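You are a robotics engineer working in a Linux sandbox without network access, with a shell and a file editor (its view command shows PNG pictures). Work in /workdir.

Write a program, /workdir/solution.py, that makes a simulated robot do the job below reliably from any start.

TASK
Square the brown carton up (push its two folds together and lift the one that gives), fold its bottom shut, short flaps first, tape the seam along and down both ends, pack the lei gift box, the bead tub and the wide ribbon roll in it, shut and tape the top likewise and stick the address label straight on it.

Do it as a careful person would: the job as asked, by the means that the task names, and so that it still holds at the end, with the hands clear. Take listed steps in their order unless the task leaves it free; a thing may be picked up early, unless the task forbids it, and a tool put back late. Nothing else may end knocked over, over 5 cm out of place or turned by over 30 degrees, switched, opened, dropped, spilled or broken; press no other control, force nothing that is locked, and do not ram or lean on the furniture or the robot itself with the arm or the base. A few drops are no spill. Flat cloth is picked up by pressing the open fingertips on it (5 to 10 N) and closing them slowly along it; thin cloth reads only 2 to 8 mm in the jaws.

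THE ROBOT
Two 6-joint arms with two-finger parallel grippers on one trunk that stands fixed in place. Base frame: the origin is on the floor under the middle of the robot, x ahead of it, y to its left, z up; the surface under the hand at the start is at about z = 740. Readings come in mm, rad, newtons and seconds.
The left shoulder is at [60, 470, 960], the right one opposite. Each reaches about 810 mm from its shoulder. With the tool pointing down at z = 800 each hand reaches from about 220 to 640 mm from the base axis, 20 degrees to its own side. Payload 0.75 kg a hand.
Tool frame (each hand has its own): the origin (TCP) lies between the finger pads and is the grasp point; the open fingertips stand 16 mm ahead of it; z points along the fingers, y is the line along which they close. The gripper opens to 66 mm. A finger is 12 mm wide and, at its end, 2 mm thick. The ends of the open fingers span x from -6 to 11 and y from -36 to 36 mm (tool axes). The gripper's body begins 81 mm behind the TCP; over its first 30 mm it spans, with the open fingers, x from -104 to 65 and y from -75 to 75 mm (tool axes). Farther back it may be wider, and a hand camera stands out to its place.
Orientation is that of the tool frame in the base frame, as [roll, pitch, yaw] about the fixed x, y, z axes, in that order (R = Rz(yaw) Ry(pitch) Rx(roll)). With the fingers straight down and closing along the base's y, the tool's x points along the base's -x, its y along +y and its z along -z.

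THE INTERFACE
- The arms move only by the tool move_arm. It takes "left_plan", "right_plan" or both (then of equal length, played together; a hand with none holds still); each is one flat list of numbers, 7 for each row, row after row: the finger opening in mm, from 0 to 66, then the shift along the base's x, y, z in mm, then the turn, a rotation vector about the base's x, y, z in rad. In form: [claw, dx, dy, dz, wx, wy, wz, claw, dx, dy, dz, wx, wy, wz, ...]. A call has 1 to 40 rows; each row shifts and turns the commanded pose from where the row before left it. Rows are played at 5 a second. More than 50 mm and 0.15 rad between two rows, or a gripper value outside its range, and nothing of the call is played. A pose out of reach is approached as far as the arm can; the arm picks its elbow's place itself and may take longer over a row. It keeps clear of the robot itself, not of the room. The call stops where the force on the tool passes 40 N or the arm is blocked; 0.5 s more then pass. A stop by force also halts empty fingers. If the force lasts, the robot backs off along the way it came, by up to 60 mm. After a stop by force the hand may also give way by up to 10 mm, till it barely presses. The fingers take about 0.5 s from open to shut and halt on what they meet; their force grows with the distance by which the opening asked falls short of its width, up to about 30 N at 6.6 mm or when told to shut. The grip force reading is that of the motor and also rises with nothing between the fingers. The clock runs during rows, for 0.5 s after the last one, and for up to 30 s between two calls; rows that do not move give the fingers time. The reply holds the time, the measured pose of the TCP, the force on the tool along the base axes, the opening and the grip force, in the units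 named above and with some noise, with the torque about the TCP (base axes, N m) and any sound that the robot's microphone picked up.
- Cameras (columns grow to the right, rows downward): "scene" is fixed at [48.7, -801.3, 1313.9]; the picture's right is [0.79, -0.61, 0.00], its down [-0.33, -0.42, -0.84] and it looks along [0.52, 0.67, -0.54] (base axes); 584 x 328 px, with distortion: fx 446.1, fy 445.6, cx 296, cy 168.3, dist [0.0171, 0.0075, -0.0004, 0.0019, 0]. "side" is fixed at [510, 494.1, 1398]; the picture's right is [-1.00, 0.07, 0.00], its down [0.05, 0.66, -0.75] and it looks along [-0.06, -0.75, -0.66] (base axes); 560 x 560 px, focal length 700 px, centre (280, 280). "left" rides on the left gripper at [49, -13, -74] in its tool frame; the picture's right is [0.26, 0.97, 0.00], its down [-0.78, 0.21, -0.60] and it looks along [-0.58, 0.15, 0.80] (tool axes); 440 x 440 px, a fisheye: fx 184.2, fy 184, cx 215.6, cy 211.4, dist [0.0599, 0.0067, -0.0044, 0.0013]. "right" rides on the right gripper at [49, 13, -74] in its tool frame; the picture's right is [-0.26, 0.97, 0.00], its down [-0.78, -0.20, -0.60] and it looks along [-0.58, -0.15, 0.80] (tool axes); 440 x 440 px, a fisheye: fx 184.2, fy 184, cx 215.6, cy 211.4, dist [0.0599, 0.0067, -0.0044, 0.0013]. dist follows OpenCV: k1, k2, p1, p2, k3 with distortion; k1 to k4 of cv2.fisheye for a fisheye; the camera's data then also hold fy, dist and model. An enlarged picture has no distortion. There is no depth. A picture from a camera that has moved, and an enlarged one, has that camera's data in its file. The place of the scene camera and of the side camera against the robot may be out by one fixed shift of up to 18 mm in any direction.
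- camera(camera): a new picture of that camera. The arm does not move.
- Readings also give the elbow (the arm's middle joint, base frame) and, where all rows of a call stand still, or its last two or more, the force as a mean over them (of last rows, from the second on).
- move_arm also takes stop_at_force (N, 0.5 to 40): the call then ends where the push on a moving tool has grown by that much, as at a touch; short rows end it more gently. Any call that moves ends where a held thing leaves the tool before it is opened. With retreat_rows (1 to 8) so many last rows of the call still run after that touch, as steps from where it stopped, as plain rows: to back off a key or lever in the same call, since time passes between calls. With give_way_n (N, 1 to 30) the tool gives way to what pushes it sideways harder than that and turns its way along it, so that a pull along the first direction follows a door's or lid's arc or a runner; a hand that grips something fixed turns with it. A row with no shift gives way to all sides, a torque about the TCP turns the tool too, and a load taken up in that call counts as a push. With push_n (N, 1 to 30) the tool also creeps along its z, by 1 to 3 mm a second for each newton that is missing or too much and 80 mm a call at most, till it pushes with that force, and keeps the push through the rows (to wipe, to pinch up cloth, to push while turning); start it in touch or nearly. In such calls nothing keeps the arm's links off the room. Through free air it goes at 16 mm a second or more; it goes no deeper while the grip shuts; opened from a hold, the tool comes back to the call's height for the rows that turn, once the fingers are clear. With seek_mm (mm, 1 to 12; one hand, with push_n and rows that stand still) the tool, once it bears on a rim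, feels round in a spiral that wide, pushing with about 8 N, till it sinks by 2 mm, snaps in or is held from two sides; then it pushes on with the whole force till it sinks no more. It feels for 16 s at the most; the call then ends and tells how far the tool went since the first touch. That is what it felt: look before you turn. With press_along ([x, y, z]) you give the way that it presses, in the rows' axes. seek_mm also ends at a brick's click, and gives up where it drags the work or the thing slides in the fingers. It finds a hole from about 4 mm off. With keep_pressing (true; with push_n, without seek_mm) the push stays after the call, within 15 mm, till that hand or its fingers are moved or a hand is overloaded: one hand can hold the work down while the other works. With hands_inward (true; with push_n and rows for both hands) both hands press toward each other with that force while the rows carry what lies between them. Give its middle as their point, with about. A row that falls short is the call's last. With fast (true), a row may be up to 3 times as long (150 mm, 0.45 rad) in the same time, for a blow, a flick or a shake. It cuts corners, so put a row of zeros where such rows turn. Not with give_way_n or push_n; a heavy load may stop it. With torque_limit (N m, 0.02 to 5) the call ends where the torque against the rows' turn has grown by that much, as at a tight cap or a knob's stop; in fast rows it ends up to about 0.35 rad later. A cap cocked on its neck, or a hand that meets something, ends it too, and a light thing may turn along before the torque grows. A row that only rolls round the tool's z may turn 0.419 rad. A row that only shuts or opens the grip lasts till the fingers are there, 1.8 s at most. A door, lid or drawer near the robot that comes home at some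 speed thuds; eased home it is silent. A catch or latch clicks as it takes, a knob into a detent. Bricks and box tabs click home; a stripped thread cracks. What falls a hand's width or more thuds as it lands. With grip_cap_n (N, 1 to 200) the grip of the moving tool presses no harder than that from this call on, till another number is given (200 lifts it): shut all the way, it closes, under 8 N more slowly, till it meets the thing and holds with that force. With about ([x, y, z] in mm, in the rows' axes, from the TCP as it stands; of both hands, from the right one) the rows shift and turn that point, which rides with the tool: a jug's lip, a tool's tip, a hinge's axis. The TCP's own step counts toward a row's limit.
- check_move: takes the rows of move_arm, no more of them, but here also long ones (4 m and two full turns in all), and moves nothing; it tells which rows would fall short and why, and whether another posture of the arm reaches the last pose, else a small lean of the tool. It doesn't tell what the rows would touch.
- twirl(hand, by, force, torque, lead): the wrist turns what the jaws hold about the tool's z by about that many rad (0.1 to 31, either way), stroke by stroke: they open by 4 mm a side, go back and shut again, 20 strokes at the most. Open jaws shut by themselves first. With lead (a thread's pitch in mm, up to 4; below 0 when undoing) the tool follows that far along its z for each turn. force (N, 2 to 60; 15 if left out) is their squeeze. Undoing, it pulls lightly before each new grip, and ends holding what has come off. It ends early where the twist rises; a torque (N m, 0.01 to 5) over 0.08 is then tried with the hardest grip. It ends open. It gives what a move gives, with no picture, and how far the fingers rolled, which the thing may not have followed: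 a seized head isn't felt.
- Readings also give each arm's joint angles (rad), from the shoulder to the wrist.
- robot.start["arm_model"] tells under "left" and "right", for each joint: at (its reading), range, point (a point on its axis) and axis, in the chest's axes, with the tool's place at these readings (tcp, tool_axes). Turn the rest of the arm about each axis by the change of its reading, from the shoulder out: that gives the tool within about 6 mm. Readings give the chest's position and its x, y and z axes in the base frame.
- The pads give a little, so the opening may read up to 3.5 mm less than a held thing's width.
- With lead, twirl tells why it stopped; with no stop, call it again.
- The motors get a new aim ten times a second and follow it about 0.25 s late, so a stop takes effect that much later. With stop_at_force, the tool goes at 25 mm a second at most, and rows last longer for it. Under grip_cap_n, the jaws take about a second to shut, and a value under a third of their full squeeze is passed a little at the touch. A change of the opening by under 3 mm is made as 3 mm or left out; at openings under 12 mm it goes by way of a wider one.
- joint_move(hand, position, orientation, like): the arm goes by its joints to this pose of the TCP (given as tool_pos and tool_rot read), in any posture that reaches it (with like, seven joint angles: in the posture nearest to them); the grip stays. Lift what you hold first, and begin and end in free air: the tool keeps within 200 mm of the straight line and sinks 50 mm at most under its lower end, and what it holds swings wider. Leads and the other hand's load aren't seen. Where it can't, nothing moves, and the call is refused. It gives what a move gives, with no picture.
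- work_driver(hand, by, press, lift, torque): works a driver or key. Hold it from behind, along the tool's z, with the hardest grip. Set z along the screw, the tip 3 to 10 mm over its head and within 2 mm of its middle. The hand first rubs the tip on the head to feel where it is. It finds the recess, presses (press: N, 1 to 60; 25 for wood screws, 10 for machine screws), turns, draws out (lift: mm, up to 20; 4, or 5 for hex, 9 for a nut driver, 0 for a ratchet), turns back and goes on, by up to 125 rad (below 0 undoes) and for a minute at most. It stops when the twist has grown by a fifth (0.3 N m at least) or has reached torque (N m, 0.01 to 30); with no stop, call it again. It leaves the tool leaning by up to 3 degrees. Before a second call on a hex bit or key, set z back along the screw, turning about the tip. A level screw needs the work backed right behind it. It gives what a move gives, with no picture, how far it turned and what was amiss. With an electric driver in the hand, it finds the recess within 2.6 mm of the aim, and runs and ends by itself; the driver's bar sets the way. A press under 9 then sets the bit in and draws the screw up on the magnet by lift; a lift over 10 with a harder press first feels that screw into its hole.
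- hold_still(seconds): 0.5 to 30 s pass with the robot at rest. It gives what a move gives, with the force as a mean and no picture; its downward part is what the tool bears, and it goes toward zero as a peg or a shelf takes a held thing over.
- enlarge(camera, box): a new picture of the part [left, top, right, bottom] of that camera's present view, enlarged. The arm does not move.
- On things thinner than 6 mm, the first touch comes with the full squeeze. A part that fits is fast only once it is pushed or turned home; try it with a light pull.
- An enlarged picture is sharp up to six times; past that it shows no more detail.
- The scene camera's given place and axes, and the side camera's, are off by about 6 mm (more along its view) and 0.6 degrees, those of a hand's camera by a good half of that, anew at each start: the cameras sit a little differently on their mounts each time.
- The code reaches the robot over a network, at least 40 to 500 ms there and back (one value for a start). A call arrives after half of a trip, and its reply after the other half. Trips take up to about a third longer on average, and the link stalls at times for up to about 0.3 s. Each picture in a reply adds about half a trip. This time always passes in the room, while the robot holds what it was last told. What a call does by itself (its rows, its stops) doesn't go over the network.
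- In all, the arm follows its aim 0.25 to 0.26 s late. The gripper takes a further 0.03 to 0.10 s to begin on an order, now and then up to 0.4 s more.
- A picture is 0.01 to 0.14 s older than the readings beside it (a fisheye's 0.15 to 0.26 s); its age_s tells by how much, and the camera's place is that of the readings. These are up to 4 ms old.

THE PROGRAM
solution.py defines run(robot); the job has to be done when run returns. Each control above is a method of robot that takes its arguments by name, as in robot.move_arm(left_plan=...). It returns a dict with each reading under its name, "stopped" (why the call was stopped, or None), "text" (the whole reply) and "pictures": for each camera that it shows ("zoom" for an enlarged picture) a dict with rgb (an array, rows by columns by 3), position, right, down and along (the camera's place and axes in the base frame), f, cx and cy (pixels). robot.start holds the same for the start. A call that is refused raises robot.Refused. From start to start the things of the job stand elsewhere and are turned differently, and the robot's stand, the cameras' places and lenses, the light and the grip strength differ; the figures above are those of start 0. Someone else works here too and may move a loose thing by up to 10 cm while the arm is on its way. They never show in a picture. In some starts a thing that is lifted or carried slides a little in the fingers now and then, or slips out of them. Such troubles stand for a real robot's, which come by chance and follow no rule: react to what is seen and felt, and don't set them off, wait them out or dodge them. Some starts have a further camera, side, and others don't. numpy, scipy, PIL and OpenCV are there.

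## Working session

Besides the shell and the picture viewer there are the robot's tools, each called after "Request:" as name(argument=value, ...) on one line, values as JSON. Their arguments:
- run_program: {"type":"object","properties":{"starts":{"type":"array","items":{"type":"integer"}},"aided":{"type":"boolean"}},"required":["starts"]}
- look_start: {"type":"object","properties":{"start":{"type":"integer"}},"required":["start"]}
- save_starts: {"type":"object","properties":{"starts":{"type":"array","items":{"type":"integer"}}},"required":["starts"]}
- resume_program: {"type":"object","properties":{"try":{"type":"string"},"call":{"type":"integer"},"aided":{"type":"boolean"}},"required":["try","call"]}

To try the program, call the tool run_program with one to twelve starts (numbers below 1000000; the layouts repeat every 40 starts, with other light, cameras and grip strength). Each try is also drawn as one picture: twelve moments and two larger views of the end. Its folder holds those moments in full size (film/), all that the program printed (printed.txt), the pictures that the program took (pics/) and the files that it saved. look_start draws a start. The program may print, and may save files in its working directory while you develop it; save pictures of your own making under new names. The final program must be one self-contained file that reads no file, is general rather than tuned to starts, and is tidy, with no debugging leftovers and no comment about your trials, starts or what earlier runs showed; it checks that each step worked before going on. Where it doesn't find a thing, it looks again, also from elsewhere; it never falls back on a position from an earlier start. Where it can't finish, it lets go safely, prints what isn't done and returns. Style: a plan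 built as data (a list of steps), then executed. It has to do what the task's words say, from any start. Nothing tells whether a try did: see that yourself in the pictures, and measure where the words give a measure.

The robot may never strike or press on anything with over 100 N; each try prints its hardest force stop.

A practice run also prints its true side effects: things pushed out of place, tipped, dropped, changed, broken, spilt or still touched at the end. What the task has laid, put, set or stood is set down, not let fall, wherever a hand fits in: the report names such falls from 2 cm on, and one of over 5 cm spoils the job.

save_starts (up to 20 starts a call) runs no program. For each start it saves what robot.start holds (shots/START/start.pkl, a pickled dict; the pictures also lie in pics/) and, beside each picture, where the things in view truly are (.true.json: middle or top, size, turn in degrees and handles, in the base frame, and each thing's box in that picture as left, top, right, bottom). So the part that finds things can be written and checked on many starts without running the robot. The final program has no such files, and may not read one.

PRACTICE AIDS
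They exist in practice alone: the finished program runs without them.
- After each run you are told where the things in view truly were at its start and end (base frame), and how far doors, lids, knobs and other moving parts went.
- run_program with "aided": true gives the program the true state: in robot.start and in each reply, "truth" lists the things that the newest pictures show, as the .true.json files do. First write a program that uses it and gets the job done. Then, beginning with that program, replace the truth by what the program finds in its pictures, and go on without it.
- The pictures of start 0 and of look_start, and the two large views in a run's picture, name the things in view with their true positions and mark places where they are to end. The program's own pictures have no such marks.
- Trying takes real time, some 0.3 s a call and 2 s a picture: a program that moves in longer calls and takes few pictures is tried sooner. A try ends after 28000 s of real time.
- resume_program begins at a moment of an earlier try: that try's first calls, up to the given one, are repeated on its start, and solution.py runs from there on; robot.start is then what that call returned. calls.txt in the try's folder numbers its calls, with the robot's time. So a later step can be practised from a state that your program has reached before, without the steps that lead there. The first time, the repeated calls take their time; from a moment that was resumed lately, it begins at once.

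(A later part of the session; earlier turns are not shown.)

Request:
run_program(starts=[14,16,17,18,19,21,22,23,24,26,28,29], aided=true)

```text
start 14: the program ran to its end; ended at 2454 s after 1030 calls; force stops 1, the hardest at 44 N; side effects: none; picture: runs/122_start14/film.png
truly, at the start (base frame, mm): brown carton middle [399.0, -140.0, 742.0], turned -97.0 degrees; lei gift box middle [398.0, 74.0, 763.0], turned -175.0 degrees; brown carton inside top [355.0, -135.0, 818.0], turned -97.0 degrees; bead tub middle [436.0, 151.0, 767.0], turned -177.0 degrees; wide ribbon roll middle [354.0, 147.0, 764.0], turned 173.0 degrees; address label middle [584.0, 51.0, 815.0], turned -98.0 degrees; brown carton left bottom flap middle [319.0, -95.0, 748.0], turned to 0.0 degrees (shut 90.0, open 0.0); brown carton front bottom flap middle [311.0, -130.0, 742.0], turned to 0.0 degrees (shut 90.0, open 0.0); brown carton left wall middle [404.0, -105.0, 748.0], turned to 2.0 degrees (shut 90.0, open 0.0); brown carton back bottom flap middle [294.0, -279.0, 751.0], turned to 0.0 degrees (shut 90.0, open 0.0); order tray middle [396.0, 114.0, 746.0], turned -177.0 degrees; brown carton left top flap middle [488.0, -115.0, 748.0], turned to 0.0 degrees (shut 90.0, open 0.0); brown carton back wall middle [382.0, -289.0, 751.0], turned to 178.0 degrees (shut 90.0, open 0.0); brown carton front top flap middle [488.0, -150.0, 742.0], turned to 0.0 degrees (shut 90.0, open 0.0); brown carton right bottom flap middle [294.0, -314.0, 744.0], turned to -0.0 degrees (shut 90.0, open 0.0); brown carton right wall middle [378.0, -324.0, 744.0], turned to 2.0 degrees (shut 90.0, open 0.0)
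truly, at the end (base frame, mm): brown carton middle [424.0, -129.0, 792.0], turned -52.0 degrees; lei gift box middle [365.0, -179.0, 763.0], turned -142.0 degrees; brown carton inside top [363.0, -177.0, 748.0], turned -52.0 degrees; bead tub middle [343.0, -197.0, 804.0], turned 88.0 degrees; wide ribbon roll middle [389.0, -161.0, 801.0], turned 61.0 degrees; address label middle [390.0, -159.0, 845.0], turned -142.0 degrees; red tape gun middle [453.0, -495.0, 769.0], turned 2.0 degrees; brown carton right top flap middle [409.0, -237.0, 838.0], turned to 92.3 degrees (shut 90.0, open 0.0); brown carton right wall middle [433.0, -266.0, 792.0], turned to 88.6 degrees (shut 90.0, open 0.0); brown carton back top flap middle [335.0, -203.0, 843.0], turned to 90.4 degrees (shut 90.0, open 0.0); brown carton back wall middle [305.0, -227.0, 792.0], turned to 91.4 degrees (shut 90.0, open 0.0); order tray middle [396.0, 114.0, 746.0], turned -177.0 degrees; brown carton front top flap middle [394.0, -153.0, 843.0], turned to 90.4 degrees (shut 90.0, open 0.0); brown carton back bottom flap middle [335.0, -203.0, 742.0], turned to 90.0 degrees (shut 90.0, open 0.0); brown carton left top flap middle [320.0, -119.0, 838.0], turned to 92.2 degrees (shut 90.0, open 0.0); brown carton front bottom flap middle [394.0, -153.0, 742.0], turned to 90.0 degrees (shut 90.0, open 0.0)
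truly, parts that move: brown carton left bottom flap turns from 90 (shut) to 0 (open) degrees: 0 at the start, 0 to 150.5 on the way, 89.7 at the end; brown carton front bottom flap turns from 90 (shut) to 0 (open) degrees: 0 at the start, -3.2 to 90.4 on the way, 90 at the end; brown carton left wall turns from 90 (shut) to 0 (open) degrees: 2 at the start, 2 to 130.4 on the way, 88.6 at the end; brown carton back bottom flap turns from 90 (shut) to 0 (open) degrees: 0 at the start, -7.6 to 90.5 on the way, 90 at the end; brown carton left top flap turns from 90 (shut) to 0 (open) degrees: 0 at the start, 0 to 154.1 on the way, 92.2 at the end; brown carton back wall turns from 90 (shut) to 0 (open) degrees: 178 at the start, 49.6 to 178 on the way, 91.4 at the end; brown carton front top flap turns from 90 (shut) to 0 (open) degrees: 0 at the start, -87.9 to 90.5 on the way, 90.4 at the end; brown carton right bottom flap turns from 90 (shut) to 0 (open) degrees: -0 at the start, -0 to 153.8 on the way, 89.7 at the end

start 16: the program ran to its end; ended at 2022 s after 825 calls; force stops 0; side effects: order carton left is still touched; picture: runs/122_start16/film.png
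truly, at the start (base frame, mm): brown carton middle [479.0, -87.0, 742.0], turned -92.0 degrees; lei gift box middle [495.0, 193.0, 763.0], turned -97.0 degrees; brown carton inside top [434.0, -86.0, 818.0], turned -92.0 degrees; bead tub middle [427.0, 246.0, 767.0], turned -99.0 degrees; wide ribbon roll middle [414.0, 165.0, 764.0], turned -109.0 degrees; address label middle [626.0, 151.0, 815.0], turned -99.0 degrees; order tray middle [455.0, 199.0, 746.0], turned -99.0 degrees; brown carton front bottom flap middle [390.0, -84.0, 742.0], turned to 0.0 degrees (shut 90.0, open 0.0); brown carton back bottom flap middle [386.0, -234.0, 751.0], turned to 0.0 degrees (shut 90.0, open 0.0); brown carton left bottom flap middle [395.0, -49.0, 748.0], turned to 0.0 degrees (shut 90.0, open 0.0); brown carton right bottom flap middle [388.0, -269.0, 744.0], turned to -0.0 degrees (shut 90.0, open 0.0); brown carton back wall middle [474.0, -237.0, 751.0], turned to 178.0 degrees (shut 90.0, open 0.0); brown carton left wall middle [480.0, -52.0, 748.0], turned to 2.0 degrees (shut 90.0, open 0.0); brown carton right wall middle [473.0, -272.0, 744.0], turned to 2.0 degrees (shut 90.0, open 0.0); label feeder middle [651.0, 146.0, 777.0], turned -99.0 degrees; brown carton left top flap middle [565.0, -54.0, 748.0], turned to 0.0 degrees (shut 90.0, open 0.0)
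truly, at the end (base frame, mm): brown carton middle [501.0, -183.0, 792.0], turned -59.0 degrees; lei gift box middle [436.0, -223.0, 763.0], turned -148.0 degrees; brown carton inside top [436.0, -223.0, 748.0], turned -59.0 degrees; bead tub middle [414.0, -224.0, 805.0], turned 54.0 degrees; wide ribbon roll middle [461.0, -198.0, 802.0], turned 161.0 degrees; address label middle [626.0, 151.0, 815.0], turned -99.0 degrees; brown carton left wall middle [378.0, -129.0, 792.0], turned to 88.7 degrees (shut 90.0, open 0.0); brown carton left top flap middle [399.0, -161.0, 838.0], turned to 92.0 degrees (shut 90.0, open 0.0); brown carton left bottom flap middle [399.0, -161.0, 745.0], turned to 89.8 degrees (shut 90.0, open 0.0); brown carton front top flap middle [525.0, -168.0, 868.0], turned to -48.7 degrees (shut 90.0, open 0.0); brown carton front bottom flap middle [468.0, -203.0, 742.0], turned to 90.1 degrees (shut 90.0, open 0.0); brown carton back wall middle [372.0, -266.0, 792.0], turned to 91.3 degrees (shut 90.0, open 0.0); brown carton back top flap middle [366.0, -269.0, 881.0], turned to -9.1 degrees (shut 90.0, open 0.0); brown carton back bottom flap middle [404.0, -246.0, 742.0], turned to 90.1 degrees (shut 90.0, open 0.0); brown carton right top flap middle [474.0, -288.0, 838.0], turned to 91.9 degrees (shut 90.0, open 0.0); brown carton right bottom flap middle [474.0, -288.0, 745.0], turned to 89.8 degrees (shut 90.0, open 0.0)
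truly, parts that move: brown carton front bottom flap turns from 90 (shut) to 0 (open) degrees: 0 at the start, -3.7 to 90.4 on the way, 90.1 at the end; brown carton back bottom flap turns from 90 (shut) to 0 (open) degrees: 0 at the start, -7.2 to 90.5 on the way, 90.1 at the end; brown carton left bottom flap turns from 90 (shut) to 0 (open) degrees: 0 at the start, 0 to 153.8 on the way, 89.8 at the end; brown carton right bottom flap turns from 90 (shut) to 0 (open) degrees: -0 at the start, -1.5 to 156.4 on the way, 89.8 at the end; brown carton back wall turns from 90 (shut) to 0 (open) degrees: 178 at the start, 48.2 to 178 on the way, 91.3 at the end; brown carton left wall turns from 90 (shut) to 0 (open) degrees: 2 at the start, 2 to 131.8 on the way, 88.7 at the end; brown carton right wall turns from 90 (shut) to 0 (open) degrees: 2 at the start, 2 to 131.8 on the way, 88.7 at the end; brown carton left top flap turns from 90 (shut) to 0 (open) degrees: 0 at the start, 0 to 157.3 on the way, 92 at the end

start 17: the program ran to its end; ended at 1866 s after 869 calls; force stops 1, the hardest at 40 N; side effects: none; picture: runs/122_start17/film.png
truly, at the start (base frame, mm): brown carton middle [445.0, -125.0, 742.0], turned -90.0 degrees; lei gift box middle [410.0, 135.0, 763.0], turned -88.0 degrees; brown carton inside top [400.0, -125.0, 818.0], turned -90.0 degrees; bead tub middle [335.0, 177.0, 767.0], turned -90.0 degrees; wide ribbon roll middle [335.0, 95.0, 764.0], turned -100.0 degrees; address label middle [539.0, 120.0, 815.0], turned -90.0 degrees; brown carton back wall middle [445.0, -275.0, 751.0], turned to 178.0 degrees (shut 90.0, open 0.0); brown carton back bottom flap middle [356.0, -275.0, 751.0], turned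 to 0.0 degrees (shut 90.0, open 0.0); brown carton front bottom flap middle [356.0, -125.0, 742.0], turned to 0.0 degrees (shut 90.0, open 0.0); brown carton right wall middle [445.0, -310.0, 744.0], turned to 2.0 degrees (shut 90.0, open 0.0); brown carton right bottom flap middle [360.0, -310.0, 744.0], turned to -0.0 degrees (shut 90.0, open 0.0); brown carton left wall middle [445.0, -90.0, 748.0], turned to 2.0 degrees (shut 90.0, open 0.0); brown carton left bottom flap middle [360.0, -90.0, 748.0], turned to 0.0 degrees (shut 90.0, open 0.0); brown carton back top flap middle [534.0, -275.0, 751.0], turned to 0.0 degrees (shut 90.0, open 0.0); brown carton front top flap middle [534.0, -125.0, 742.0], turned to 0.0 degrees (shut 90.0, open 0.0); brown carton right top flap middle [530.0, -310.0, 744.0], turned to -0.0 degrees (shut 90.0, open 0.0)
truly, at the end (base frame, mm): brown carton middle [424.0, -124.0, 792.0], turned -51.0 degrees; lei gift box middle [369.0, -174.0, 762.0], turned -140.0 degrees; brown carton inside top [365.0, -172.0, 748.0], turned -51.0 degrees; bead tub middle [346.0, -192.0, 804.0], turned -108.0 degrees; wide ribbon roll middle [392.0, -155.0, 801.0], turned -120.0 degrees; address label middle [393.0, -150.0, 845.0], turned -140.0 degrees; red tape gun middle [456.0, -520.0, 769.0], turned 0.0 degrees; brown carton right top flap middle [412.0, -232.0, 838.0], turned to 91.3 degrees (shut 90.0, open 0.0); brown carton right wall middle [437.0, -261.0, 792.0], turned to 88.4 degrees (shut 90.0, open 0.0); brown carton back top flap middle [338.0, -200.0, 843.0], turned to 90.4 degrees (shut 90.0, open 0.0); brown carton back wall middle [308.0, -224.0, 792.0], turned to 91.6 degrees (shut 90.0, open 0.0); order tray middle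 [370.0, 135.0, 746.0], turned -90.0 degrees; brown carton front top flap middle [395.0, -148.0, 843.0], turned to 90.4 degrees (shut 90.0, open 0.0); label feeder middle [565.0, 120.0, 777.0], turned -90.0 degrees; brown carton back bottom flap middle [338.0, -200.0, 742.0], turned to 90.0 degrees (shut 90.0, open 0.0); brown carton left top flap middle [320.0, -116.0, 838.0], turned to 91.4 degrees (shut 90.0, open 0.0)
truly, parts that move: brown carton back wall turns from 90 (shut) to 0 (open) degrees: 178 at the start, 52.1 to 178 on the way, 91.6 at the end; brown carton back bottom flap turns from 90 (shut) to 0 (open) degrees: 0 at the start, -20.5 to 90.5 on the way, 90 at the end; brown carton front bottom flap turns from 90 (shut) to 0 (open) degrees: 0 at the start, -22.1 to 90.5 on the way, 90 at the end; brown carton right wall turns from 90 (shut) to 0 (open) degrees: 2 at the start, 2 to 127.9 on the way, 88.4 at the end; brown carton right bottom flap turns from 90 (shut) to 0 (open) degrees: -0 at the start, -0 to 156.5 on the way, 89.8 at the end; brown carton left wall turns from 90 (shut) to 0 (open) degrees: 2 at the start, 2 to 127.9 on the way, 88.4 at the end; brown carton left bottom flap turns from 90 (shut) to 0 (open) degrees: 0 at the start, -0.1 to 155.3 on the way, 89.7 at the end; brown carton back top flap turns from 90 (shut) to 0 (open) degrees: 0 at the start, -22.4 to 90.4 on the way, 90.4 at the end

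start 18: the program ran to its end; ended at 2056 s after 955 calls; force stops 0; side effects: none; picture: runs/122_start18/film.png
truly, at the start (base frame, mm): brown carton middle [451.0, -68.0, 742.0], turned -71.0 degrees; lei gift box middle [348.0, 271.0, 763.0], turned 116.0 degrees; brown carton inside top [409.0, -82.0, 818.0], turned -71.0 degrees; bead tub middle [433.0, 263.0, 767.0], turned 114.0 degrees; wide ribbon roll middle [401.0, 338.0, 764.0], turned 104.0 degrees; address label middle [572.0, 158.0, 815.0], turned -72.0 degrees; brown carton left bottom flap middle [359.0, -62.0, 748.0], turned to 0.0 degrees (shut 90.0, open 0.0); brown carton front bottom flap middle [367.0, -97.0, 742.0], turned to 0.0 degrees (shut 90.0, open 0.0); brown carton left wall middle [439.0, -35.0, 748.0], turned to 2.0 degrees (shut 90.0, open 0.0); brown carton back bottom flap middle [415.0, -238.0, 751.0], turned to 0.0 degrees (shut 90.0, open 0.0); order tray middle [385.0, 287.0, 746.0], turned 114.0 degrees; brown carton left top flap middle [520.0, -7.0, 748.0], turned to 0.0 degrees (shut 90.0, open 0.0); brown carton front top flap middle [535.0, -39.0, 742.0], turned to 0.0 degrees (shut 90.0, open 0.0); brown carton back wall middle [499.0, -210.0, 751.0], turned to 178.0 degrees (shut 90.0, open 0.0); brown carton back top flap middle [583.0, -181.0, 751.0], turned to 0.0 degrees (shut 90.0, open 0.0); label feeder middle [597.0, 166.0, 777.0], turned -72.0 degrees
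truly, at the end (base frame, mm): brown carton middle [416.0, -130.0, 792.0], turned -53.0 degrees; lei gift box middle [353.0, -183.0, 763.0], turned 37.0 degrees; brown carton inside top [355.0, -176.0, 748.0], turned -53.0 degrees; bead tub middle [333.0, -199.0, 804.0], turned -59.0 degrees; wide ribbon roll middle [381.0, -162.0, 802.0], turned -93.0 degrees; address label middle [382.0, -151.0, 845.0], turned -144.0 degrees; red tape gun middle [458.0, -410.0, 769.0], turned -1.0 degrees; order tray middle [385.0, 287.0, 746.0], turned 114.0 degrees; brown carton right top flap middle [399.0, -237.0, 837.0], turned to 92.6 degrees (shut 90.0, open 0.0); brown carton right wall middle [423.0, -267.0, 792.0], turned to 88.5 degrees (shut 90.0, open 0.0); brown carton back top flap middle [326.0, -202.0, 843.0], turned to 90.3 degrees (shut 90.0, open 0.0); brown carton back wall middle [295.0, -225.0, 792.0], turned to 91.5 degrees (shut 90.0, open 0.0); brown carton front top flap middle [386.0, -153.0, 843.0], turned to 90.4 degrees (shut 90.0, open 0.0); label feeder middle [597.0, 166.0, 777.0], turned -72.0 degrees; brown carton back bottom flap middle [326.0, -202.0, 742.0], turned to 90.0 degrees (shut 90.0, open 0.0); brown carton left top flap middle [312.0, -118.0, 837.0], turned to 93.3 degrees (shut 90.0, open 0.0)
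truly, parts that move: brown carton left bottom flap turns from 90 (shut) to 0 (open) degrees: 0 at the start, 0 to 154.3 on the way, 89.7 at the end; brown carton front bottom flap turns from 90 (shut) to 0 (open) degrees: 0 at the start, -3 to 90.4 on the way, 90 at the end; brown carton left wall turns from 90 (shut) to 0 (open) degrees: 2 at the start, 2 to 129 on the way, 88.5 at the end; brown carton back bottom flap turns from 90 (shut) to 0 (open) degrees: 0 at the start, -7.2 to 90.4 on the way, 90 at the end; brown carton left top flap turns from 90 (shut) to 0 (open) degrees: 0 at the start, 0 to 155.3 on the way, 93.3 at the end; brown carton front top flap turns from 90 (shut) to 0 (open) degrees: 0 at the start, -88.8 to 90.6 on the way, 90.4 at the end; brown carton back wall turns from 90 (shut) to 0 (open) degrees: 178 at the start, 51 to 178 on the way, 91.5 at the end; brown carton back top flap turns from 90 (shut) to 0 (open) degrees: 0 at the start, -21.6 to 90.5 on the way, 90.3 at the end

start 19: the program ran to its end; ended at 1889 s after 899 calls; force stops 0; side effects: order gun is still touched; picture: runs/122_start19/film.png
truly, at the start (base frame, mm): brown carton middle [438.0, -157.0, 742.0], turned -106.0 degrees; lei gift box middle [405.0, 110.0, 763.0], turned -103.0 degrees; brown carton inside top [395.0, -145.0, 818.0], turned -106.0 degrees; bead tub middle [343.0, 169.0, 767.0], turned -105.0 degrees; wide ribbon roll middle [322.0, 90.0, 764.0], turned -115.0 degrees; address label middle [546.0, 106.0, 815.0], turned -53.0 degrees; order tray middle [366.0, 120.0, 746.0], turned -105.0 degrees; label feeder middle [567.0, 121.0, 777.0], turned -53.0 degrees; brown carton left bottom flap middle [366.0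, -100.0, 748.0], turned to 0.0 degrees (shut 90.0, open 0.0); brown carton front bottom flap middle [353.0, -133.0, 742.0], turned to 0.0 degrees (shut 90.0, open 0.0); brown carton back bottom flap middle [311.0, -276.0, 751.0], turned to 0.0 degrees (shut 90.0, open 0.0); brown carton left wall middle [448.0, -124.0, 748.0], turned to 2.0 degrees (shut 90.0, open 0.0); brown carton back wall middle [396.0, -301.0, 751.0], turned to 178.0 degrees (shut 90.0, open 0.0); brown carton right bottom flap middle [305.0, -311.0, 744.0], turned to -0.0 degrees (shut 90.0, open 0.0); brown carton right wall middle [386.0, -335.0, 744.0], turned to 2.0 degrees (shut 90.0, open 0.0); brown carton left top flap middle [529.0, -147.0, 748.0], turned to 0.0 degrees (shut 90.0, open 0.0)
truly, at the end (base frame, mm): brown carton middle [428.0, -133.0, 792.0], turned -51.0 degrees; lei gift box middle [370.0, -182.0, 763.0], turned -140.0 degrees; brown carton inside top [369.0, -181.0, 748.0], turned -51.0 degrees; bead tub middle [347.0, -202.0, 805.0], turned 115.0 degrees; address label middle [546.0, 106.0, 815.0], turned -53.0 degrees; red tape gun middle [352.0, -764.0, 780.0], turned 123.0 degrees; folded teal t-shirt middle [501.0, -921.0, 750.0], turned -91.0 degrees; folded teal t-shirt middle [493.0, -928.0, 767.0], turned -89.0 degrees; order tray middle [366.0, 120.0, 746.0], turned -105.0 degrees; label feeder middle [567.0, 121.0, 777.0], turned -53.0 degrees
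truly, parts that move: brown carton left bottom flap turns from 90 (shut) to 0 (open) degrees: 0 at the start, 0 to 154.6 on the way, 89.8 at the end; brown carton front bottom flap turns from 90 (shut) to 0 (open) degrees: 0 at the start, -6.6 to 90.5 on the way, 90.1 at the end; brown carton back bottom flap turns from 90 (shut) to 0 (open) degrees: 0 at the start, -11.7 to 90.6 on the way, 90.1 at the end; brown carton left wall turns from 90 (shut) to 0 (open) degrees: 2 at the start, 2 to 130.1 on the way, 89.6 at the end; brown carton back wall turns from 90 (shut) to 0 (open) degrees: 178 at the start, 49.9 to 178 on the way, 90.4 at the end; brown carton right bottom flap turns from 90 (shut) to 0 (open) degrees: -0 at the start, -0 to 155.3 on the way, 89.8 at the end; brown carton right wall turns from 90 (shut) to 0 (open) degrees: 2 at the start, 2 to 130.1 on the way, 89.6 at the end; brown carton left top flap turns from 90 (shut) to 0 (open) degrees: 0 at the start, 0 to 156.4 on the way, 93.6 at the end

start 21: the program ran to its end; ended at 1885 s after 879 calls; force stops 0; side effects: none; picture: runs/122_start21/film.png
truly, at the start (base frame, mm): brown carton middle [460.0, -125.0, 742.0], turned -82.0 degrees; lei gift box middle [402.0, 165.0, 763.0], turned -26.0 degrees; brown carton inside top [416.0, -131.0, 818.0], turned -82.0 degrees; bead tub middle [330.0, 119.0, 767.0], turned -28.0 degrees; wide ribbon roll middle [402.0, 80.0, 764.0], turned -38.0 degrees; address label middle [570.0, 138.0, 815.0], turned -104.0 degrees; brown carton front bottom flap middle [372.0, -138.0, 742.0], turned to 0.0 degrees (shut 90.0, open 0.0); brown carton left bottom flap middle [371.0, -103.0, 748.0], turned to 0.0 degrees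 (shut 90.0, open 0.0); brown carton back bottom flap middle [395.0, -286.0, 751.0], turned to 0.0 degrees (shut 90.0, open 0.0); brown carton left wall middle [455.0, -90.0, 748.0], turned to 2.0 degrees (shut 90.0, open 0.0); brown carton back wall middle [482.0, -273.0, 751.0], turned to 178.0 degrees (shut 90.0, open 0.0); order tray middle [383.0, 130.0, 746.0], turned -28.0 degrees; brown carton right bottom flap middle [404.0, -320.0, 744.0], turned to -0.0 degrees (shut 90.0, open 0.0); brown carton left top flap middle [539.0, -77.0, 748.0], turned to 0.0 degrees (shut 90.0, open 0.0); brown carton front top flap middle [548.0, -112.0, 742.0], turned to 0.0 degrees (shut 90.0, open 0.0); brown carton back top flap middle [570.0, -260.0, 751.0], turned to 0.0 degrees (shut 90.0, open 0.0)
truly, at the end (base frame, mm): brown carton middle [400.0, -128.0, 792.0], turned -47.0 degrees; lei gift box middle [345.0, -185.0, 762.0], turned -136.0 degrees; brown carton inside top [343.0, -180.0, 748.0], turned -47.0 degrees; bead tub middle [321.0, -205.0, 804.0], turned 180.0 degrees; wide ribbon roll middle [366.0, -164.0, 801.0], turned -54.0 degrees; address label middle [375.0, -165.0, 845.0], turned -137.0 degrees; red tape gun middle [448.0, -449.0, 769.0], turned -7.0 degrees; brown carton right top flap middle [394.0, -236.0, 838.0], turned to 92.4 degrees (shut 90.0, open 0.0); brown carton right wall middle [420.0, -263.0, 792.0], turned to 89.0 degrees (shut 90.0, open 0.0); brown carton back top flap middle [317.0, -209.0, 843.0], turned to 90.4 degrees (shut 90.0, open 0.0); brown carton back wall middle [289.0, -234.0, 792.0], turned to 91.0 degrees (shut 90.0, open 0.0); order tray middle [383.0, 130.0, 746.0], turned -28.0 degrees; brown carton front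 top flap middle [372.0, -154.0, 843.0], turned to 90.4 degrees (shut 90.0, open 0.0); brown carton back bottom flap middle [317.0, -209.0, 742.0], turned to 90.0 degrees (shut 90.0, open 0.0); label feeder middle [595.0, 132.0, 777.0], turned -104.0 degrees; brown carton left top flap middle [294.0, -127.0, 838.0], turned to 91.6 degrees (shut 90.0, open 0.0)
truly, parts that move: brown carton front bottom flap turns from 90 (shut) to 0 (open) degrees: 0 at the start, -13.8 to 90.3 on the way, 90 at the end; brown carton left bottom flap turns from 90 (shut) to 0 (open) degrees: 0 at the start, 0 to 151.5 on the way, 89.7 at the end; brown carton back bottom flap turns from 90 (shut) to 0 (open) degrees: 0 at the start, -13.6 to 90.4 on the way, 90 at the end; brown carton left wall turns from 90 (shut) to 0 (open) degrees: 2 at the start, 2 to 126.7 on the way, 89 at the end; brown carton back wall turns from 90 (shut) to 0 (open) degrees: 178 at the start, 53.3 to 178 on the way, 91 at the end; brown carton right bottom flap turns from 90 (shut) to 0 (open) degrees: -0 at the start, -0 to 151.1 on the way, 89.7 at the end; brown carton left top flap turns from 90 (shut) to 0 (open) degrees: 0 at the start, 0 to 154 on the way, 91.6 at the end; brown carton front top flap turns from 90 (shut) to 0 (open) degrees: 0 at the start, -88 to 90.4 on the way, 90.4 at the end

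start 22: the program ran to its end; ended at 2888 s after 1483 calls; force stops 0; side effects: none; picture: runs/122_start22/film.png
truly, at the start (base frame, mm): lei gift box middle [386.0, 71.0, 763.0], turned -173.0 degrees; brown carton inside top [343.0, -165.0, 818.0], turned -74.0 degrees; bead tub middle [422.0, 149.0, 767.0], turned -175.0 degrees; wide ribbon roll middle [340.0, 142.0, 764.0], turned 175.0 degrees; address label middle [560.0, 62.0, 815.0], turned -70.0 degrees; brown carton left bottom flap middle [295.0, -142.0, 748.0], turned to 0.0 degrees (shut 90.0, open 0.0); brown carton left wall middle [376.0, -120.0, 748.0], turned to 2.0 degrees (shut 90.0, open 0.0); brown carton front bottom flap middle [300.0, -177.0, 742.0], turned to 0.0 degrees (shut 90.0, open 0.0); brown carton left top flap middle [458.0, -97.0, 748.0], turned to 0.0 degrees (shut 90.0, open 0.0); brown carton front top flap middle [471.0, -130.0, 742.0], turned to 0.0 degrees (shut 90.0, open 0.0); brown carton back bottom flap middle [340.0, -322.0, 751.0], turned to 0.0 degrees (shut 90.0, open 0.0); brown carton back wall middle [426.0, -298.0, 751.0], turned to 178.0 degrees (shut 90.0, open 0.0); order tray middle [383.0, 111.0, 746.0], turned -175.0 degrees; brown carton right bottom flap middle [353.0, -355.0, 744.0], turned to -0.0 degrees (shut 90.0, open 0.0); brown carton right wall middle [435.0, -332.0, 744.0], turned to 2.0 degrees (shut 90.0, open 0.0); brown carton back top flap middle [511.0, -274.0, 751.0], turned to 0.0 degrees (shut 90.0, open 0.0)
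truly, at the end (base frame, mm): brown carton middle [437.0, -132.0, 792.0], turned -54.0 degrees; lei gift box middle [377.0, -182.0, 762.0], turned 36.0 degrees; brown carton inside top [375.0, -177.0, 748.0], turned -54.0 degrees; bead tub middle [359.0, -194.0, 804.0], turned 85.0 degrees; wide ribbon roll middle [403.0, -160.0, 801.0], turned 150.0 degrees; address label middle [396.0, -155.0, 845.0], turned -143.0 degrees; red tape gun middle [425.0, -514.0, 769.0], turned 8.0 degrees; brown carton right top flap middle [418.0, -239.0, 838.0], turned to 91.9 degrees (shut 90.0, open 0.0); brown carton right wall middle [442.0, -269.0, 792.0], turned to 88.2 degrees (shut 90.0, open 0.0); brown carton back top flap middle [346.0, -203.0, 843.0], turned to 90.3 degrees (shut 90.0, open 0.0); brown carton back wall middle [315.0, -225.0, 792.0], turned to 91.8 degrees (shut 90.0, open 0.0); order tray middle [383.0, 111.0, 746.0], turned -175.0 degrees; brown carton right bottom flap middle [418.0, -239.0, 745.0], turned to 89.7 degrees (shut 90.0, open 0.0); brown carton front top flap middle [406.0, -154.0, 843.0], turned to 90.5 degrees (shut 90.0, open 0.0); brown carton back bottom flap middle [346.0, -203.0, 742.0], turned to 90.0 degrees (shut 90.0, open 0.0); brown carton left top flap middle [334.0, -118.0, 837.0], turned to 93.6 degrees (shut 90.0, open 0.0)
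truly, parts that move: brown carton left bottom flap turns from 90 (shut) to 0 (open) degrees: 0 at the start, 0 to 153.2 on the way, 89.7 at the end; brown carton left wall turns from 90 (shut) to 0 (open) degrees: 2 at the start, 2 to 130.1 on the way, 88.2 at the end; brown carton front bottom flap turns from 90 (shut) to 0 (open) degrees: 0 at the start, -4.1 to 90.6 on the way, 90 at the end; brown carton left top flap turns from 90 (shut) to 0 (open) degrees: 0 at the start, 0 to 152.2 on the way, 93.6 at the end; brown carton front top flap turns from 90 (shut) to 0 (open) degrees: 0 at the start, -88.6 to 90.5 on the way, 90.5 at the end; brown carton back bottom flap turns from 90 (shut) to 0 (open) degrees: 0 at the start, -7.1 to 90.5 on the way, 90 at the end; brown carton back wall turns from 90 (shut) to 0 (open) degrees: 178 at the start, 49.9 to 178 on the way, 91.8 at the end; brown carton right bottom flap turns from 90 (shut) to 0 (open) degrees: -0 at the start, -0 to 154 on the way, 89.7 at the end

start 23: the program ran to its end; ended at 2016 s after 890 calls; force stops 0; side effects: none; picture: runs/122_start23/film.png
truly, at the start (base frame, mm): brown carton middle [385.0, -146.0, 742.0], turned -84.0 degrees; lei gift box middle [386.0, 122.0, 763.0], turned -91.0 degrees; brown carton inside top [341.0, -150.0, 818.0], turned -84.0 degrees; bead tub middle [313.0, 167.0, 767.0], turned -93.0 degrees; wide ribbon roll middle [309.0, 85.0, 764.0], turned -103.0 degrees; address label middle [514.0, 70.0, 815.0], turned -77.0 degrees; brown carton back wall middle [400.0, -295.0, 751.0], turned to 178.0 degrees (shut 90.0, open 0.0); brown carton back bottom flap middle [312.0, -304.0, 751.0], turned to 0.0 degrees (shut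 90.0, open 0.0); order tray middle [346.0, 124.0, 746.0], turned -93.0 degrees; brown carton back top flap middle [489.0, -286.0, 751.0], turned to 0.0 degrees (shut 90.0, open 0.0); brown carton front bottom flap middle [297.0, -155.0, 742.0], turned to 0.0 degrees (shut 90.0, open 0.0); brown carton left wall middle [382.0, -111.0, 748.0], turned to 2.0 degrees (shut 90.0, open 0.0); label feeder middle [540.0, 76.0, 777.0], turned -77.0 degrees; brown carton left bottom flap middle [297.0, -119.0, 748.0], turned to 0.0 degrees (shut 90.0, open 0.0); brown carton front top flap middle [474.0, -137.0, 742.0], turned to 0.0 degrees (shut 90.0, open 0.0); brown carton left top flap middle [466.0, -102.0, 748.0], turned to 0.0 degrees (shut 90.0, open 0.0)
truly, at the end (base frame, mm): brown carton middle [415.0, -135.0, 792.0], turned -55.0 degrees; lei gift box middle [355.0, -181.0, 762.0], turned -144.0 degrees; brown carton inside top [352.0, -179.0, 748.0], turned -55.0 degrees; bead tub middle [333.0, -199.0, 804.0], turned 105.0 degrees; wide ribbon roll middle [381.0, -162.0, 801.0], turned -124.0 degrees; address label middle [381.0, -158.0, 845.0], turned -144.0 degrees; red tape gun middle [435.0, -477.0, 769.0], turned 14.0 degrees; brown carton right top flap middle [395.0, -241.0, 838.0], turned to 91.8 degrees (shut 90.0, open 0.0); brown carton right wall middle [417.0, -272.0, 792.0], turned to 88.5 degrees (shut 90.0, open 0.0); brown carton back top flap middle [323.0, -204.0, 843.0], turned to 90.2 degrees (shut 90.0, open 0.0); brown carton back wall middle [291.0, -226.0, 792.0], turned to 91.5 degrees (shut 90.0, open 0.0); order tray middle [346.0, 124.0, 746.0], turned -93.0 degrees; brown carton front top flap middle [384.0, -157.0, 843.0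], turned to 90.5 degrees (shut 90.0, open 0.0); brown carton back bottom flap middle [323.0, -204.0, 742.0], turned to 90.0 degrees (shut 90.0, open 0.0); label feeder middle [540.0, 76.0, 777.0], turned -77.0 degrees; brown carton left top flap middle [312.0, -119.0, 837.0], turned to 93.7 degrees (shut 90.0, open 0.0)
truly, parts that move: brown carton back wall turns from 90 (shut) to 0 (open) degrees: 178 at the start, 51.4 to 178 on the way, 91.5 at the end; brown carton back bottom flap turns from 90 (shut) to 0 (open) degrees: 0 at the start, -8.2 to 90.5 on the way, 90 at the end; brown carton back top flap turns from 90 (shut) to 0 (open) degrees: 0 at the start, -22.6 to 90.4 on the way, 90.2 at the end; brown carton front bottom flap turns from 90 (shut) to 0 (open) degrees: 0 at the start, -4.6 to 90.4 on the way, 90 at the end; brown carton left wall turns from 90 (shut) to 0 (open) degrees: 2 at the start, 2 to 128.6 on the way, 88.5 at the end; brown carton left bottom flap turns from 90 (shut) to 0 (open) degrees: 0 at the start, 0 to 152.4 on the way, 89.7 at the end; brown carton front top flap turns from 90 (shut) to 0 (open) degrees: 0 at the start, -88.4 to 90.5 on the way, 90.5 at the end; brown carton left top flap turns from 90 (shut) to 0 (open) degrees: 0 at the start, 0 to 156.1 on the way, 93.7 at the end

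start 24: the program ran to its end; ended at 2061 s after 886 calls; force stops 1, the hardest at 42 N; side effects: none; picture: runs/122_start24/film.png
truly, at the start (base frame, mm): lei gift box middle [321.0, 169.0, 763.0], turned 72.0 degrees; brown carton inside top [389.0, -108.0, 818.0], turned -92.0 degrees; bead tub middle [378.0, 104.0, 767.0], turned 70.0 degrees; wide ribbon roll middle [405.0, 182.0, 764.0], turned 60.0 degrees; address label middle [569.0, 97.0, 815.0], turned -70.0 degrees; brown carton front bottom flap middle [345.0, -107.0, 742.0], turned to 0.0 degrees (shut 90.0, open 0.0); brown carton left bottom flap middle [350.0, -72.0, 748.0], turned to 0.0 degrees (shut 90.0, open 0.0); brown carton back bottom flap middle [341.0, -257.0, 751.0], turned to 0.0 degrees (shut 90.0, open 0.0); brown carton left wall middle [435.0, -74.0, 748.0], turned to 2.0 degrees (shut 90.0, open 0.0); brown carton back wall middle [429.0, -259.0, 751.0], turned to 178.0 degrees (shut 90.0, open 0.0); brown carton right bottom flap middle [343.0, -292.0, 744.0], turned to -0.0 degrees (shut 90.0, open 0.0); order tray middle [359.0, 156.0, 746.0], turned 70.0 degrees; brown carton right wall middle [428.0, -295.0, 744.0], turned to 2.0 degrees (shut 90.0, open 0.0); brown carton left top flap middle [520.0, -77.0, 748.0], turned to 0.0 degrees (shut 90.0, open 0.0); brown carton front top flap middle [523.0, -112.0, 742.0], turned to 0.0 degrees (shut 90.0, open 0.0); brown carton back top flap middle [518.0, -262.0, 751.0], turned to 0.0 degrees (shut 90.0, open 0.0)
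truly, at the end (base frame, mm): lei gift box middle [353.0, -182.0, 762.0], turned -141.0 degrees; brown carton inside top [352.0, -178.0, 748.0], turned -52.0 degrees; bead tub middle [331.0, -199.0, 804.0], turned -115.0 degrees; wide ribbon roll middle [378.0, -162.0, 801.0], turned 9.0 degrees; address label middle [381.0, -164.0, 845.0], turned -142.0 degrees; red tape gun middle [467.0, -509.0, 769.0], turned -16.0 degrees; brown carton right top flap middle [398.0, -239.0, 838.0], turned to 91.4 degrees (shut 90.0, open 0.0); brown carton right wall middle [423.0, -268.0, 792.0], turned to 87.8 degrees (shut 90.0, open 0.0); order tray middle [359.0, 156.0, 746.0], turned 70.0 degrees; brown carton back top flap middle [325.0, -207.0, 843.0], turned to 90.3 degrees (shut 90.0, open 0.0); brown carton back wall middle [295.0, -230.0, 792.0], turned to 92.2 degrees (shut 90.0, open 0.0); brown carton right bottom flap middle [398.0, -239.0, 745.0], turned to 89.7 degrees (shut 90.0, open 0.0); brown carton front top flap middle [382.0, -154.0, 843.0], turned to 90.4 degrees (shut 90.0, open 0.0); brown carton back bottom flap middle [325.0, -207.0, 742.0], turned to 90.0 degrees (shut 90.0, open 0.0); label feeder middle [594.0, 106.0, 777.0], turned -70.0 degrees; brown carton left top flap middle [308.0, -122.0, 837.0], turned to 93.7 degrees (shut 90.0, open 0.0)
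truly, parts that move: brown carton front bottom flap turns from 90 (shut) to 0 (open) degrees: 0 at the start, -6.1 to 90.5 on the way, 90 at the end; brown carton left bottom flap turns from 90 (shut) to 0 (open) degrees: 0 at the start, 0 to 154.9 on the way, 89.7 at the end; brown carton back bottom flap turns from 90 (shut) to 0 (open) degrees: 0 at the start, -11.1 to 90.4 on the way, 90 at the end; brown carton left wall turns from 90 (shut) to 0 (open) degrees: 2 at the start, 2 to 127.6 on the way, 87.8 at the end; brown carton back wall turns from 90 (shut) to 0 (open) degrees: 178 at the start, 52.4 to 178 on the way, 92.2 at the end; brown carton right bottom flap turns from 90 (shut) to 0 (open) degrees: -0 at the start, -0 to 156.2 on the way, 89.7 at the end; brown carton right wall turns from 90 (shut) to 0 (open) degrees: 2 at the start, 2 to 127.5 on the way, 87.8 at the end; brown carton left top flap turns from 90 (shut) to 0 (open) degrees: 0 at the start, 0 to 156.1 on the way, 93.7 at the end

start 26: the program ran to its end; ended at 1871 s after 881 calls; force stops 0; side effects: none; picture: runs/122_start26/film.png
truly, at the start (base frame, mm): brown carton middle [388.0, -34.0, 742.0], turned -79.0 degrees; lei gift box middle [412.0, 300.0, 763.0], turned -75.0 degrees; brown carton inside top [344.0, -42.0, 818.0], turned -79.0 degrees; bead tub middle [330.0, 324.0, 767.0], turned -78.0 degrees; wide ribbon roll middle [347.0, 244.0, 764.0], turned -87.0 degrees; address label middle [552.0, 188.0, 815.0], turned -97.0 degrees; brown carton left bottom flap middle [298.0, -15.0, 748.0], turned to 0.0 degrees (shut 90.0, open 0.0); brown carton front bottom flap middle [300.0, -50.0, 742.0], turned to 0.0 degrees (shut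 90.0, open 0.0); brown carton left wall middle [381.0, 1.0, 748.0], turned to 2.0 degrees (shut 90.0, open 0.0); brown carton back bottom flap middle [328.0, -198.0, 751.0], turned to 0.0 degrees (shut 90.0, open 0.0); brown carton back wall middle [415.0, -181.0, 751.0], turned to 178.0 degrees (shut 90.0, open 0.0); brown carton left top flap middle [465.0, 16.0, 748.0], turned to 0.0 degrees (shut 90.0, open 0.0); brown carton front top flap middle [475.0, -18.0, 742.0], turned to 0.0 degrees (shut 90.0, open 0.0); brown carton back top flap middle [502.0, -165.0, 751.0], turned to 0.0 degrees (shut 90.0, open 0.0); order tray middle [373.0, 291.0, 746.0], turned -77.0 degrees; label feeder middle [578.0, 184.0, 777.0], turned -97.0 degrees
truly, at the end (base frame, mm): brown carton middle [409.0, -136.0, 792.0], turned -47.0 degrees; lei gift box middle [355.0, -193.0, 762.0], turned -137.0 degrees; brown carton inside top [353.0, -189.0, 748.0], turned -47.0 degrees; bead tub middle [338.0, -207.0, 804.0], turned 175.0 degrees; wide ribbon roll middle [378.0, -170.0, 801.0], turned 76.0 degrees; address label middle [382.0, -167.0, 845.0], turned -136.0 degrees; order tray middle [373.0, 291.0, 746.0], turned -77.0 degrees; red tape gun middle [475.0, -414.0, 769.0], turned 12.0 degrees; brown carton right top flap middle [405.0, -246.0, 839.0], turned to 90.7 degrees (shut 90.0, open 0.0); brown carton right wall middle [433.0, -272.0, 792.0], turned to 87.4 degrees (shut 90.0, open 0.0); brown carton back top flap middle [330.0, -220.0, 843.0], turned to 90.2 degrees (shut 90.0, open 0.0); brown carton back wall middle [302.0, -246.0, 792.0], turned to 92.6 degrees (shut 90.0, open 0.0); brown carton front top flap middle [381.0, -162.0, 843.0], turned to 90.4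 degrees (shut 90.0, open 0.0); label feeder middle [578.0, 184.0, 777.0], turned -97.0 degrees; brown carton back bottom flap middle [330.0, -220.0, 742.0], turned to 90.0 degrees (shut 90.0, open 0.0); brown carton left top flap middle [306.0, -136.0, 837.0], turned to 93.0 degrees (shut 90.0, open 0.0)
truly, parts that move: brown carton left bottom flap turns from 90 (shut) to 0 (open) degrees: 0 at the start, 0 to 156.4 on the way, 90 at the end; brown carton front bottom flap turns from 90 (shut) to 0 (open) degrees: 0 at the start, -3.6 to 90.4 on the way, 90 at the end; brown carton left wall turns from 90 (shut) to 0 (open) degrees: 2 at the start, 2 to 129.3 on the way, 87.4 at the end; brown carton back bottom flap turns from 90 (shut) to 0 (open) degrees: 0 at the start, -9.2 to 90.4 on the way, 90 at the end; brown carton back wall turns from 90 (shut) to 0 (open) degrees: 178 at the start, 50.7 to 178 on the way, 92.6 at the end; brown carton left top flap turns from 90 (shut) to 0 (open) degrees: 0 at the start, 0 to 158 on the way, 93 at the end; brown carton front top flap turns from 90 (shut) to 0 (open) degrees: 0 at the start, -89.2 to 90.4 on the way, 90.4 at the end; brown carton back top flap turns from 90 (shut) to 0 (open) degrees: 0 at the start, -21.8 to 90.3 on the way, 90.2 at the end

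start 28: the program ran to its end; ended at 2012 s after 901 calls; force stops 0; side effects: none; picture: runs/122_start28/film.png
truly, at the start (base frame, mm): brown carton middle [410.0, -123.0, 742.0], turned -89.0 degrees; lei gift box middle [360.0, 144.0, 763.0], turned 10.0 degrees; brown carton inside top [366.0, -124.0, 818.0], turned -89.0 degrees; bead tub middle [328.0, 64.0, 767.0], turned 8.0 degrees; wide ribbon roll middle [409.0, 75.0, 764.0], turned -2.0 degrees; address label middle [546.0, 129.0, 815.0], turned -59.0 degrees; brown carton back bottom flap middle [324.0, -275.0, 751.0], turned to 0.0 degrees (shut 90.0, open 0.0); brown carton back wall middle [413.0, -273.0, 751.0], turned to 178.0 degrees (shut 90.0, open 0.0); brown carton front bottom flap middle [322.0, -125.0, 742.0], turned to 0.0 degrees (shut 90.0, open 0.0); brown carton left bottom flap middle [325.0, -90.0, 748.0], turned to 0.0 degrees (shut 90.0, open 0.0); brown carton left wall middle [410.0, -88.0, 748.0], turned to 2.0 degrees (shut 90.0, open 0.0); brown carton right bottom flap middle [329.0, -310.0, 744.0], turned to -0.0 degrees (shut 90.0, open 0.0); brown carton right wall middle [414.0, -309.0, 744.0], turned to 2.0 degrees (shut 90.0, open 0.0); brown carton back top flap middle [502.0, -272.0, 751.0], turned to 0.0 degrees (shut 90.0, open 0.0); brown carton front top flap middle [499.0, -122.0, 742.0], turned to 0.0 degrees (shut 90.0, open 0.0); brown carton left top flap middle [495.0, -87.0, 748.0], turned to 0.0 degrees (shut 90.0, open 0.0)
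truly, at the end (base frame, mm): brown carton middle [422.0, -120.0, 792.0], turned -47.0 degrees; lei gift box middle [370.0, -177.0, 762.0], turned 45.0 degrees; brown carton inside top [366.0, -172.0, 748.0], turned -47.0 degrees; bead tub middle [348.0, -193.0, 804.0], turned 112.0 degrees; wide ribbon roll middle [392.0, -152.0, 801.0], turned -20.0 degrees; address label middle [395.0, -153.0, 845.0], turned -137.0 degrees; red tape gun middle [456.0, -504.0, 769.0], turned -2.0 degrees; brown carton right top flap middle [416.0, -229.0, 838.0], turned to 91.2 degrees (shut 90.0, open 0.0); brown carton right wall middle [443.0, -256.0, 792.0], turned to 88.3 degrees (shut 90.0, open 0.0); brown carton back top flap middle [340.0, -202.0, 843.0], turned to 90.2 degrees (shut 90.0, open 0.0); brown carton back wall middle [312.0, -228.0, 792.0], turned to 91.7 degrees (shut 90.0, open 0.0); order tray middle [365.0, 104.0, 746.0], turned 8.0 degrees; label feeder middle [569.0, 142.0, 777.0], turned -59.0 degrees; brown carton front top flap middle [394.0, -146.0, 843.0], turned to 90.4 degrees (shut 90.0, open 0.0); brown carton back bottom flap middle [340.0, -202.0, 742.0], turned to 90.0 degrees (shut 90.0, open 0.0); brown carton left top flap middle [317.0, -120.0, 838.0], turned to 92.3 degrees (shut 90.0, open 0.0)
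truly, parts that move: brown carton back bottom flap turns from 90 (shut) to 0 (open) degrees: 0 at the start, -10.7 to 90.4 on the way, 90 at the end; brown carton back wall turns from 90 (shut) to 0 (open) degrees: 178 at the start, 52.4 to 178 on the way, 91.7 at the end; brown carton front bottom flap turns from 90 (shut) to 0 (open) degrees: 0 at the start, -4.7 to 90.4 on the way, 90 at the end; brown carton left bottom flap turns from 90 (shut) to 0 (open) degrees: 0 at the start, 0 to 154.1 on the way, 89.7 at the end; brown carton left wall turns from 90 (shut) to 0 (open) degrees: 2 at the start, 2 to 127.6 on the way, 88.3 at the end; brown carton right bottom flap turns from 90 (shut) to 0 (open) degrees: -0 at the start, -0 to 152.8 on the way, 89.7 at the end; brown carton right wall turns from 90 (shut) to 0 (open) degrees: 2 at the start, 2 to 127.6 on the way, 88.3 at the end; brown carton back top flap turns from 90 (shut) to 0 (open) degrees: 0 at the start, -18.8 to 90.4 on the way, 90.2 at the end

start 29: the program ran to its end; ended at 1804 s after 838 calls; force stops 0; side effects: none; picture: runs/122_start29/film.png
truly, at the start (base frame, mm): brown carton middle [428.0, -55.0, 742.0], turned -65.0 degrees; lei gift box middle [362.0, 183.0, 763.0], turned 180.0 degrees; brown carton inside top [387.0, -74.0, 818.0], turned -65.0 degrees; bead tub middle [407.0, 256.0, 767.0], turned 178.0 degrees; wide ribbon roll middle [325.0, 259.0, 764.0], turned 168.0 degrees; address label middle [520.0, 204.0, 815.0], turned -83.0 degrees; brown carton left bottom flap middle [336.0, -59.0, 748.0], turned to 0.0 degrees (shut 90.0, open 0.0); brown carton front bottom flap middle [347.0, -92.0, 742.0], turned to 0.0 degrees (shut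 90.0, open 0.0); brown carton left wall middle [413.0, -23.0, 748.0], turned to 2.0 degrees (shut 90.0, open 0.0); order tray middle [364.0, 223.0, 746.0], turned 178.0 degrees; label feeder middle [546.0, 207.0, 777.0], turned -83.0 degrees; brown carton left top flap middle [490.0, 13.0, 748.0], turned to 0.0 degrees (shut 90.0, open 0.0); brown carton back bottom flap middle [410.0, -228.0, 751.0], turned to 0.0 degrees (shut 90.0, open 0.0); brown carton front top flap middle [508.0, -17.0, 742.0], turned to 0.0 degrees (shut 90.0, open 0.0); brown carton back wall middle [491.0, -191.0, 751.0], turned to 178.0 degrees (shut 90.0, open 0.0); brown carton back top flap middle [571.0, -153.0, 751.0], turned to 0.0 degrees (shut 90.0, open 0.0)
truly, at the end (base frame, mm): brown carton middle [415.0, -137.0, 792.0], turned -50.0 degrees; lei gift box middle [359.0, -185.0, 762.0], turned -138.0 degrees; brown carton inside top [356.0, -186.0, 748.0], turned -50.0 degrees; bead tub middle [336.0, -206.0, 804.0], turned 21.0 degrees; wide ribbon roll middle [380.0, -170.0, 801.0], turned 57.0 degrees; address label middle [386.0, -170.0, 845.0], turned -142.0 degrees; red tape gun middle [460.0, -388.0, 769.0], turned -2.0 degrees; brown carton right top flap middle [404.0, -244.0, 838.0], turned to 91.1 degrees (shut 90.0, open 0.0); order tray middle [364.0, 223.0, 746.0], turned 178.0 degrees; brown carton right wall middle [429.0, -273.0, 792.0], turned to 88.7 degrees (shut 90.0, open 0.0); brown carton back top flap middle [329.0, -213.0, 843.0], turned to 90.3 degrees (shut 90.0, open 0.0); label feeder middle [546.0, 207.0, 777.0], turned -83.0 degrees; brown carton back wall middle [299.0, -238.0, 792.0], turned to 91.3 degrees (shut 90.0, open 0.0); brown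 carton front top flap middle [386.0, -161.0, 843.0], turned to 90.4 degrees (shut 90.0, open 0.0); brown carton back bottom flap middle [329.0, -213.0, 742.0], turned to 90.0 degrees (shut 90.0, open 0.0); brown carton left top flap middle [311.0, -130.0, 838.0], turned to 92.2 degrees (shut 90.0, open 0.0)
truly, parts that move: brown carton left bottom flap turns from 90 (shut) to 0 (open) degrees: 0 at the start, -0.9 to 154.9 on the way, 89.7 at the end; brown carton front bottom flap turns from 90 (shut) to 0 (open) degrees: 0 at the start, -3.8 to 90.4 on the way, 90 at the end; brown carton left wall turns from 90 (shut) to 0 (open) degrees: 2 at the start, 2 to 128.6 on the way, 88.7 at the end; brown carton left top flap turns from 90 (shut) to 0 (open) degrees: 0 at the start, 0 to 155.6 on the way, 92.2 at the end; brown carton back bottom flap turns from 90 (shut) to 0 (open) degrees: 0 at the start, -9.2 to 90.4 on the way, 90 at the end; brown carton front top flap turns from 90 (shut) to 0 (open) degrees: 0 at the start, -88.1 to 90.4 on the way, 90.4 at the end; brown carton back wall turns from 90 (shut) to 0 (open) degrees: 178 at the start, 51.4 to 178 on the way, 91.3 at the end; brown carton back top flap turns from 90 (shut) to 0 (open) degrees: 0 at the start, -22.3 to 90.4 on the way, 90.3 at the end
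```

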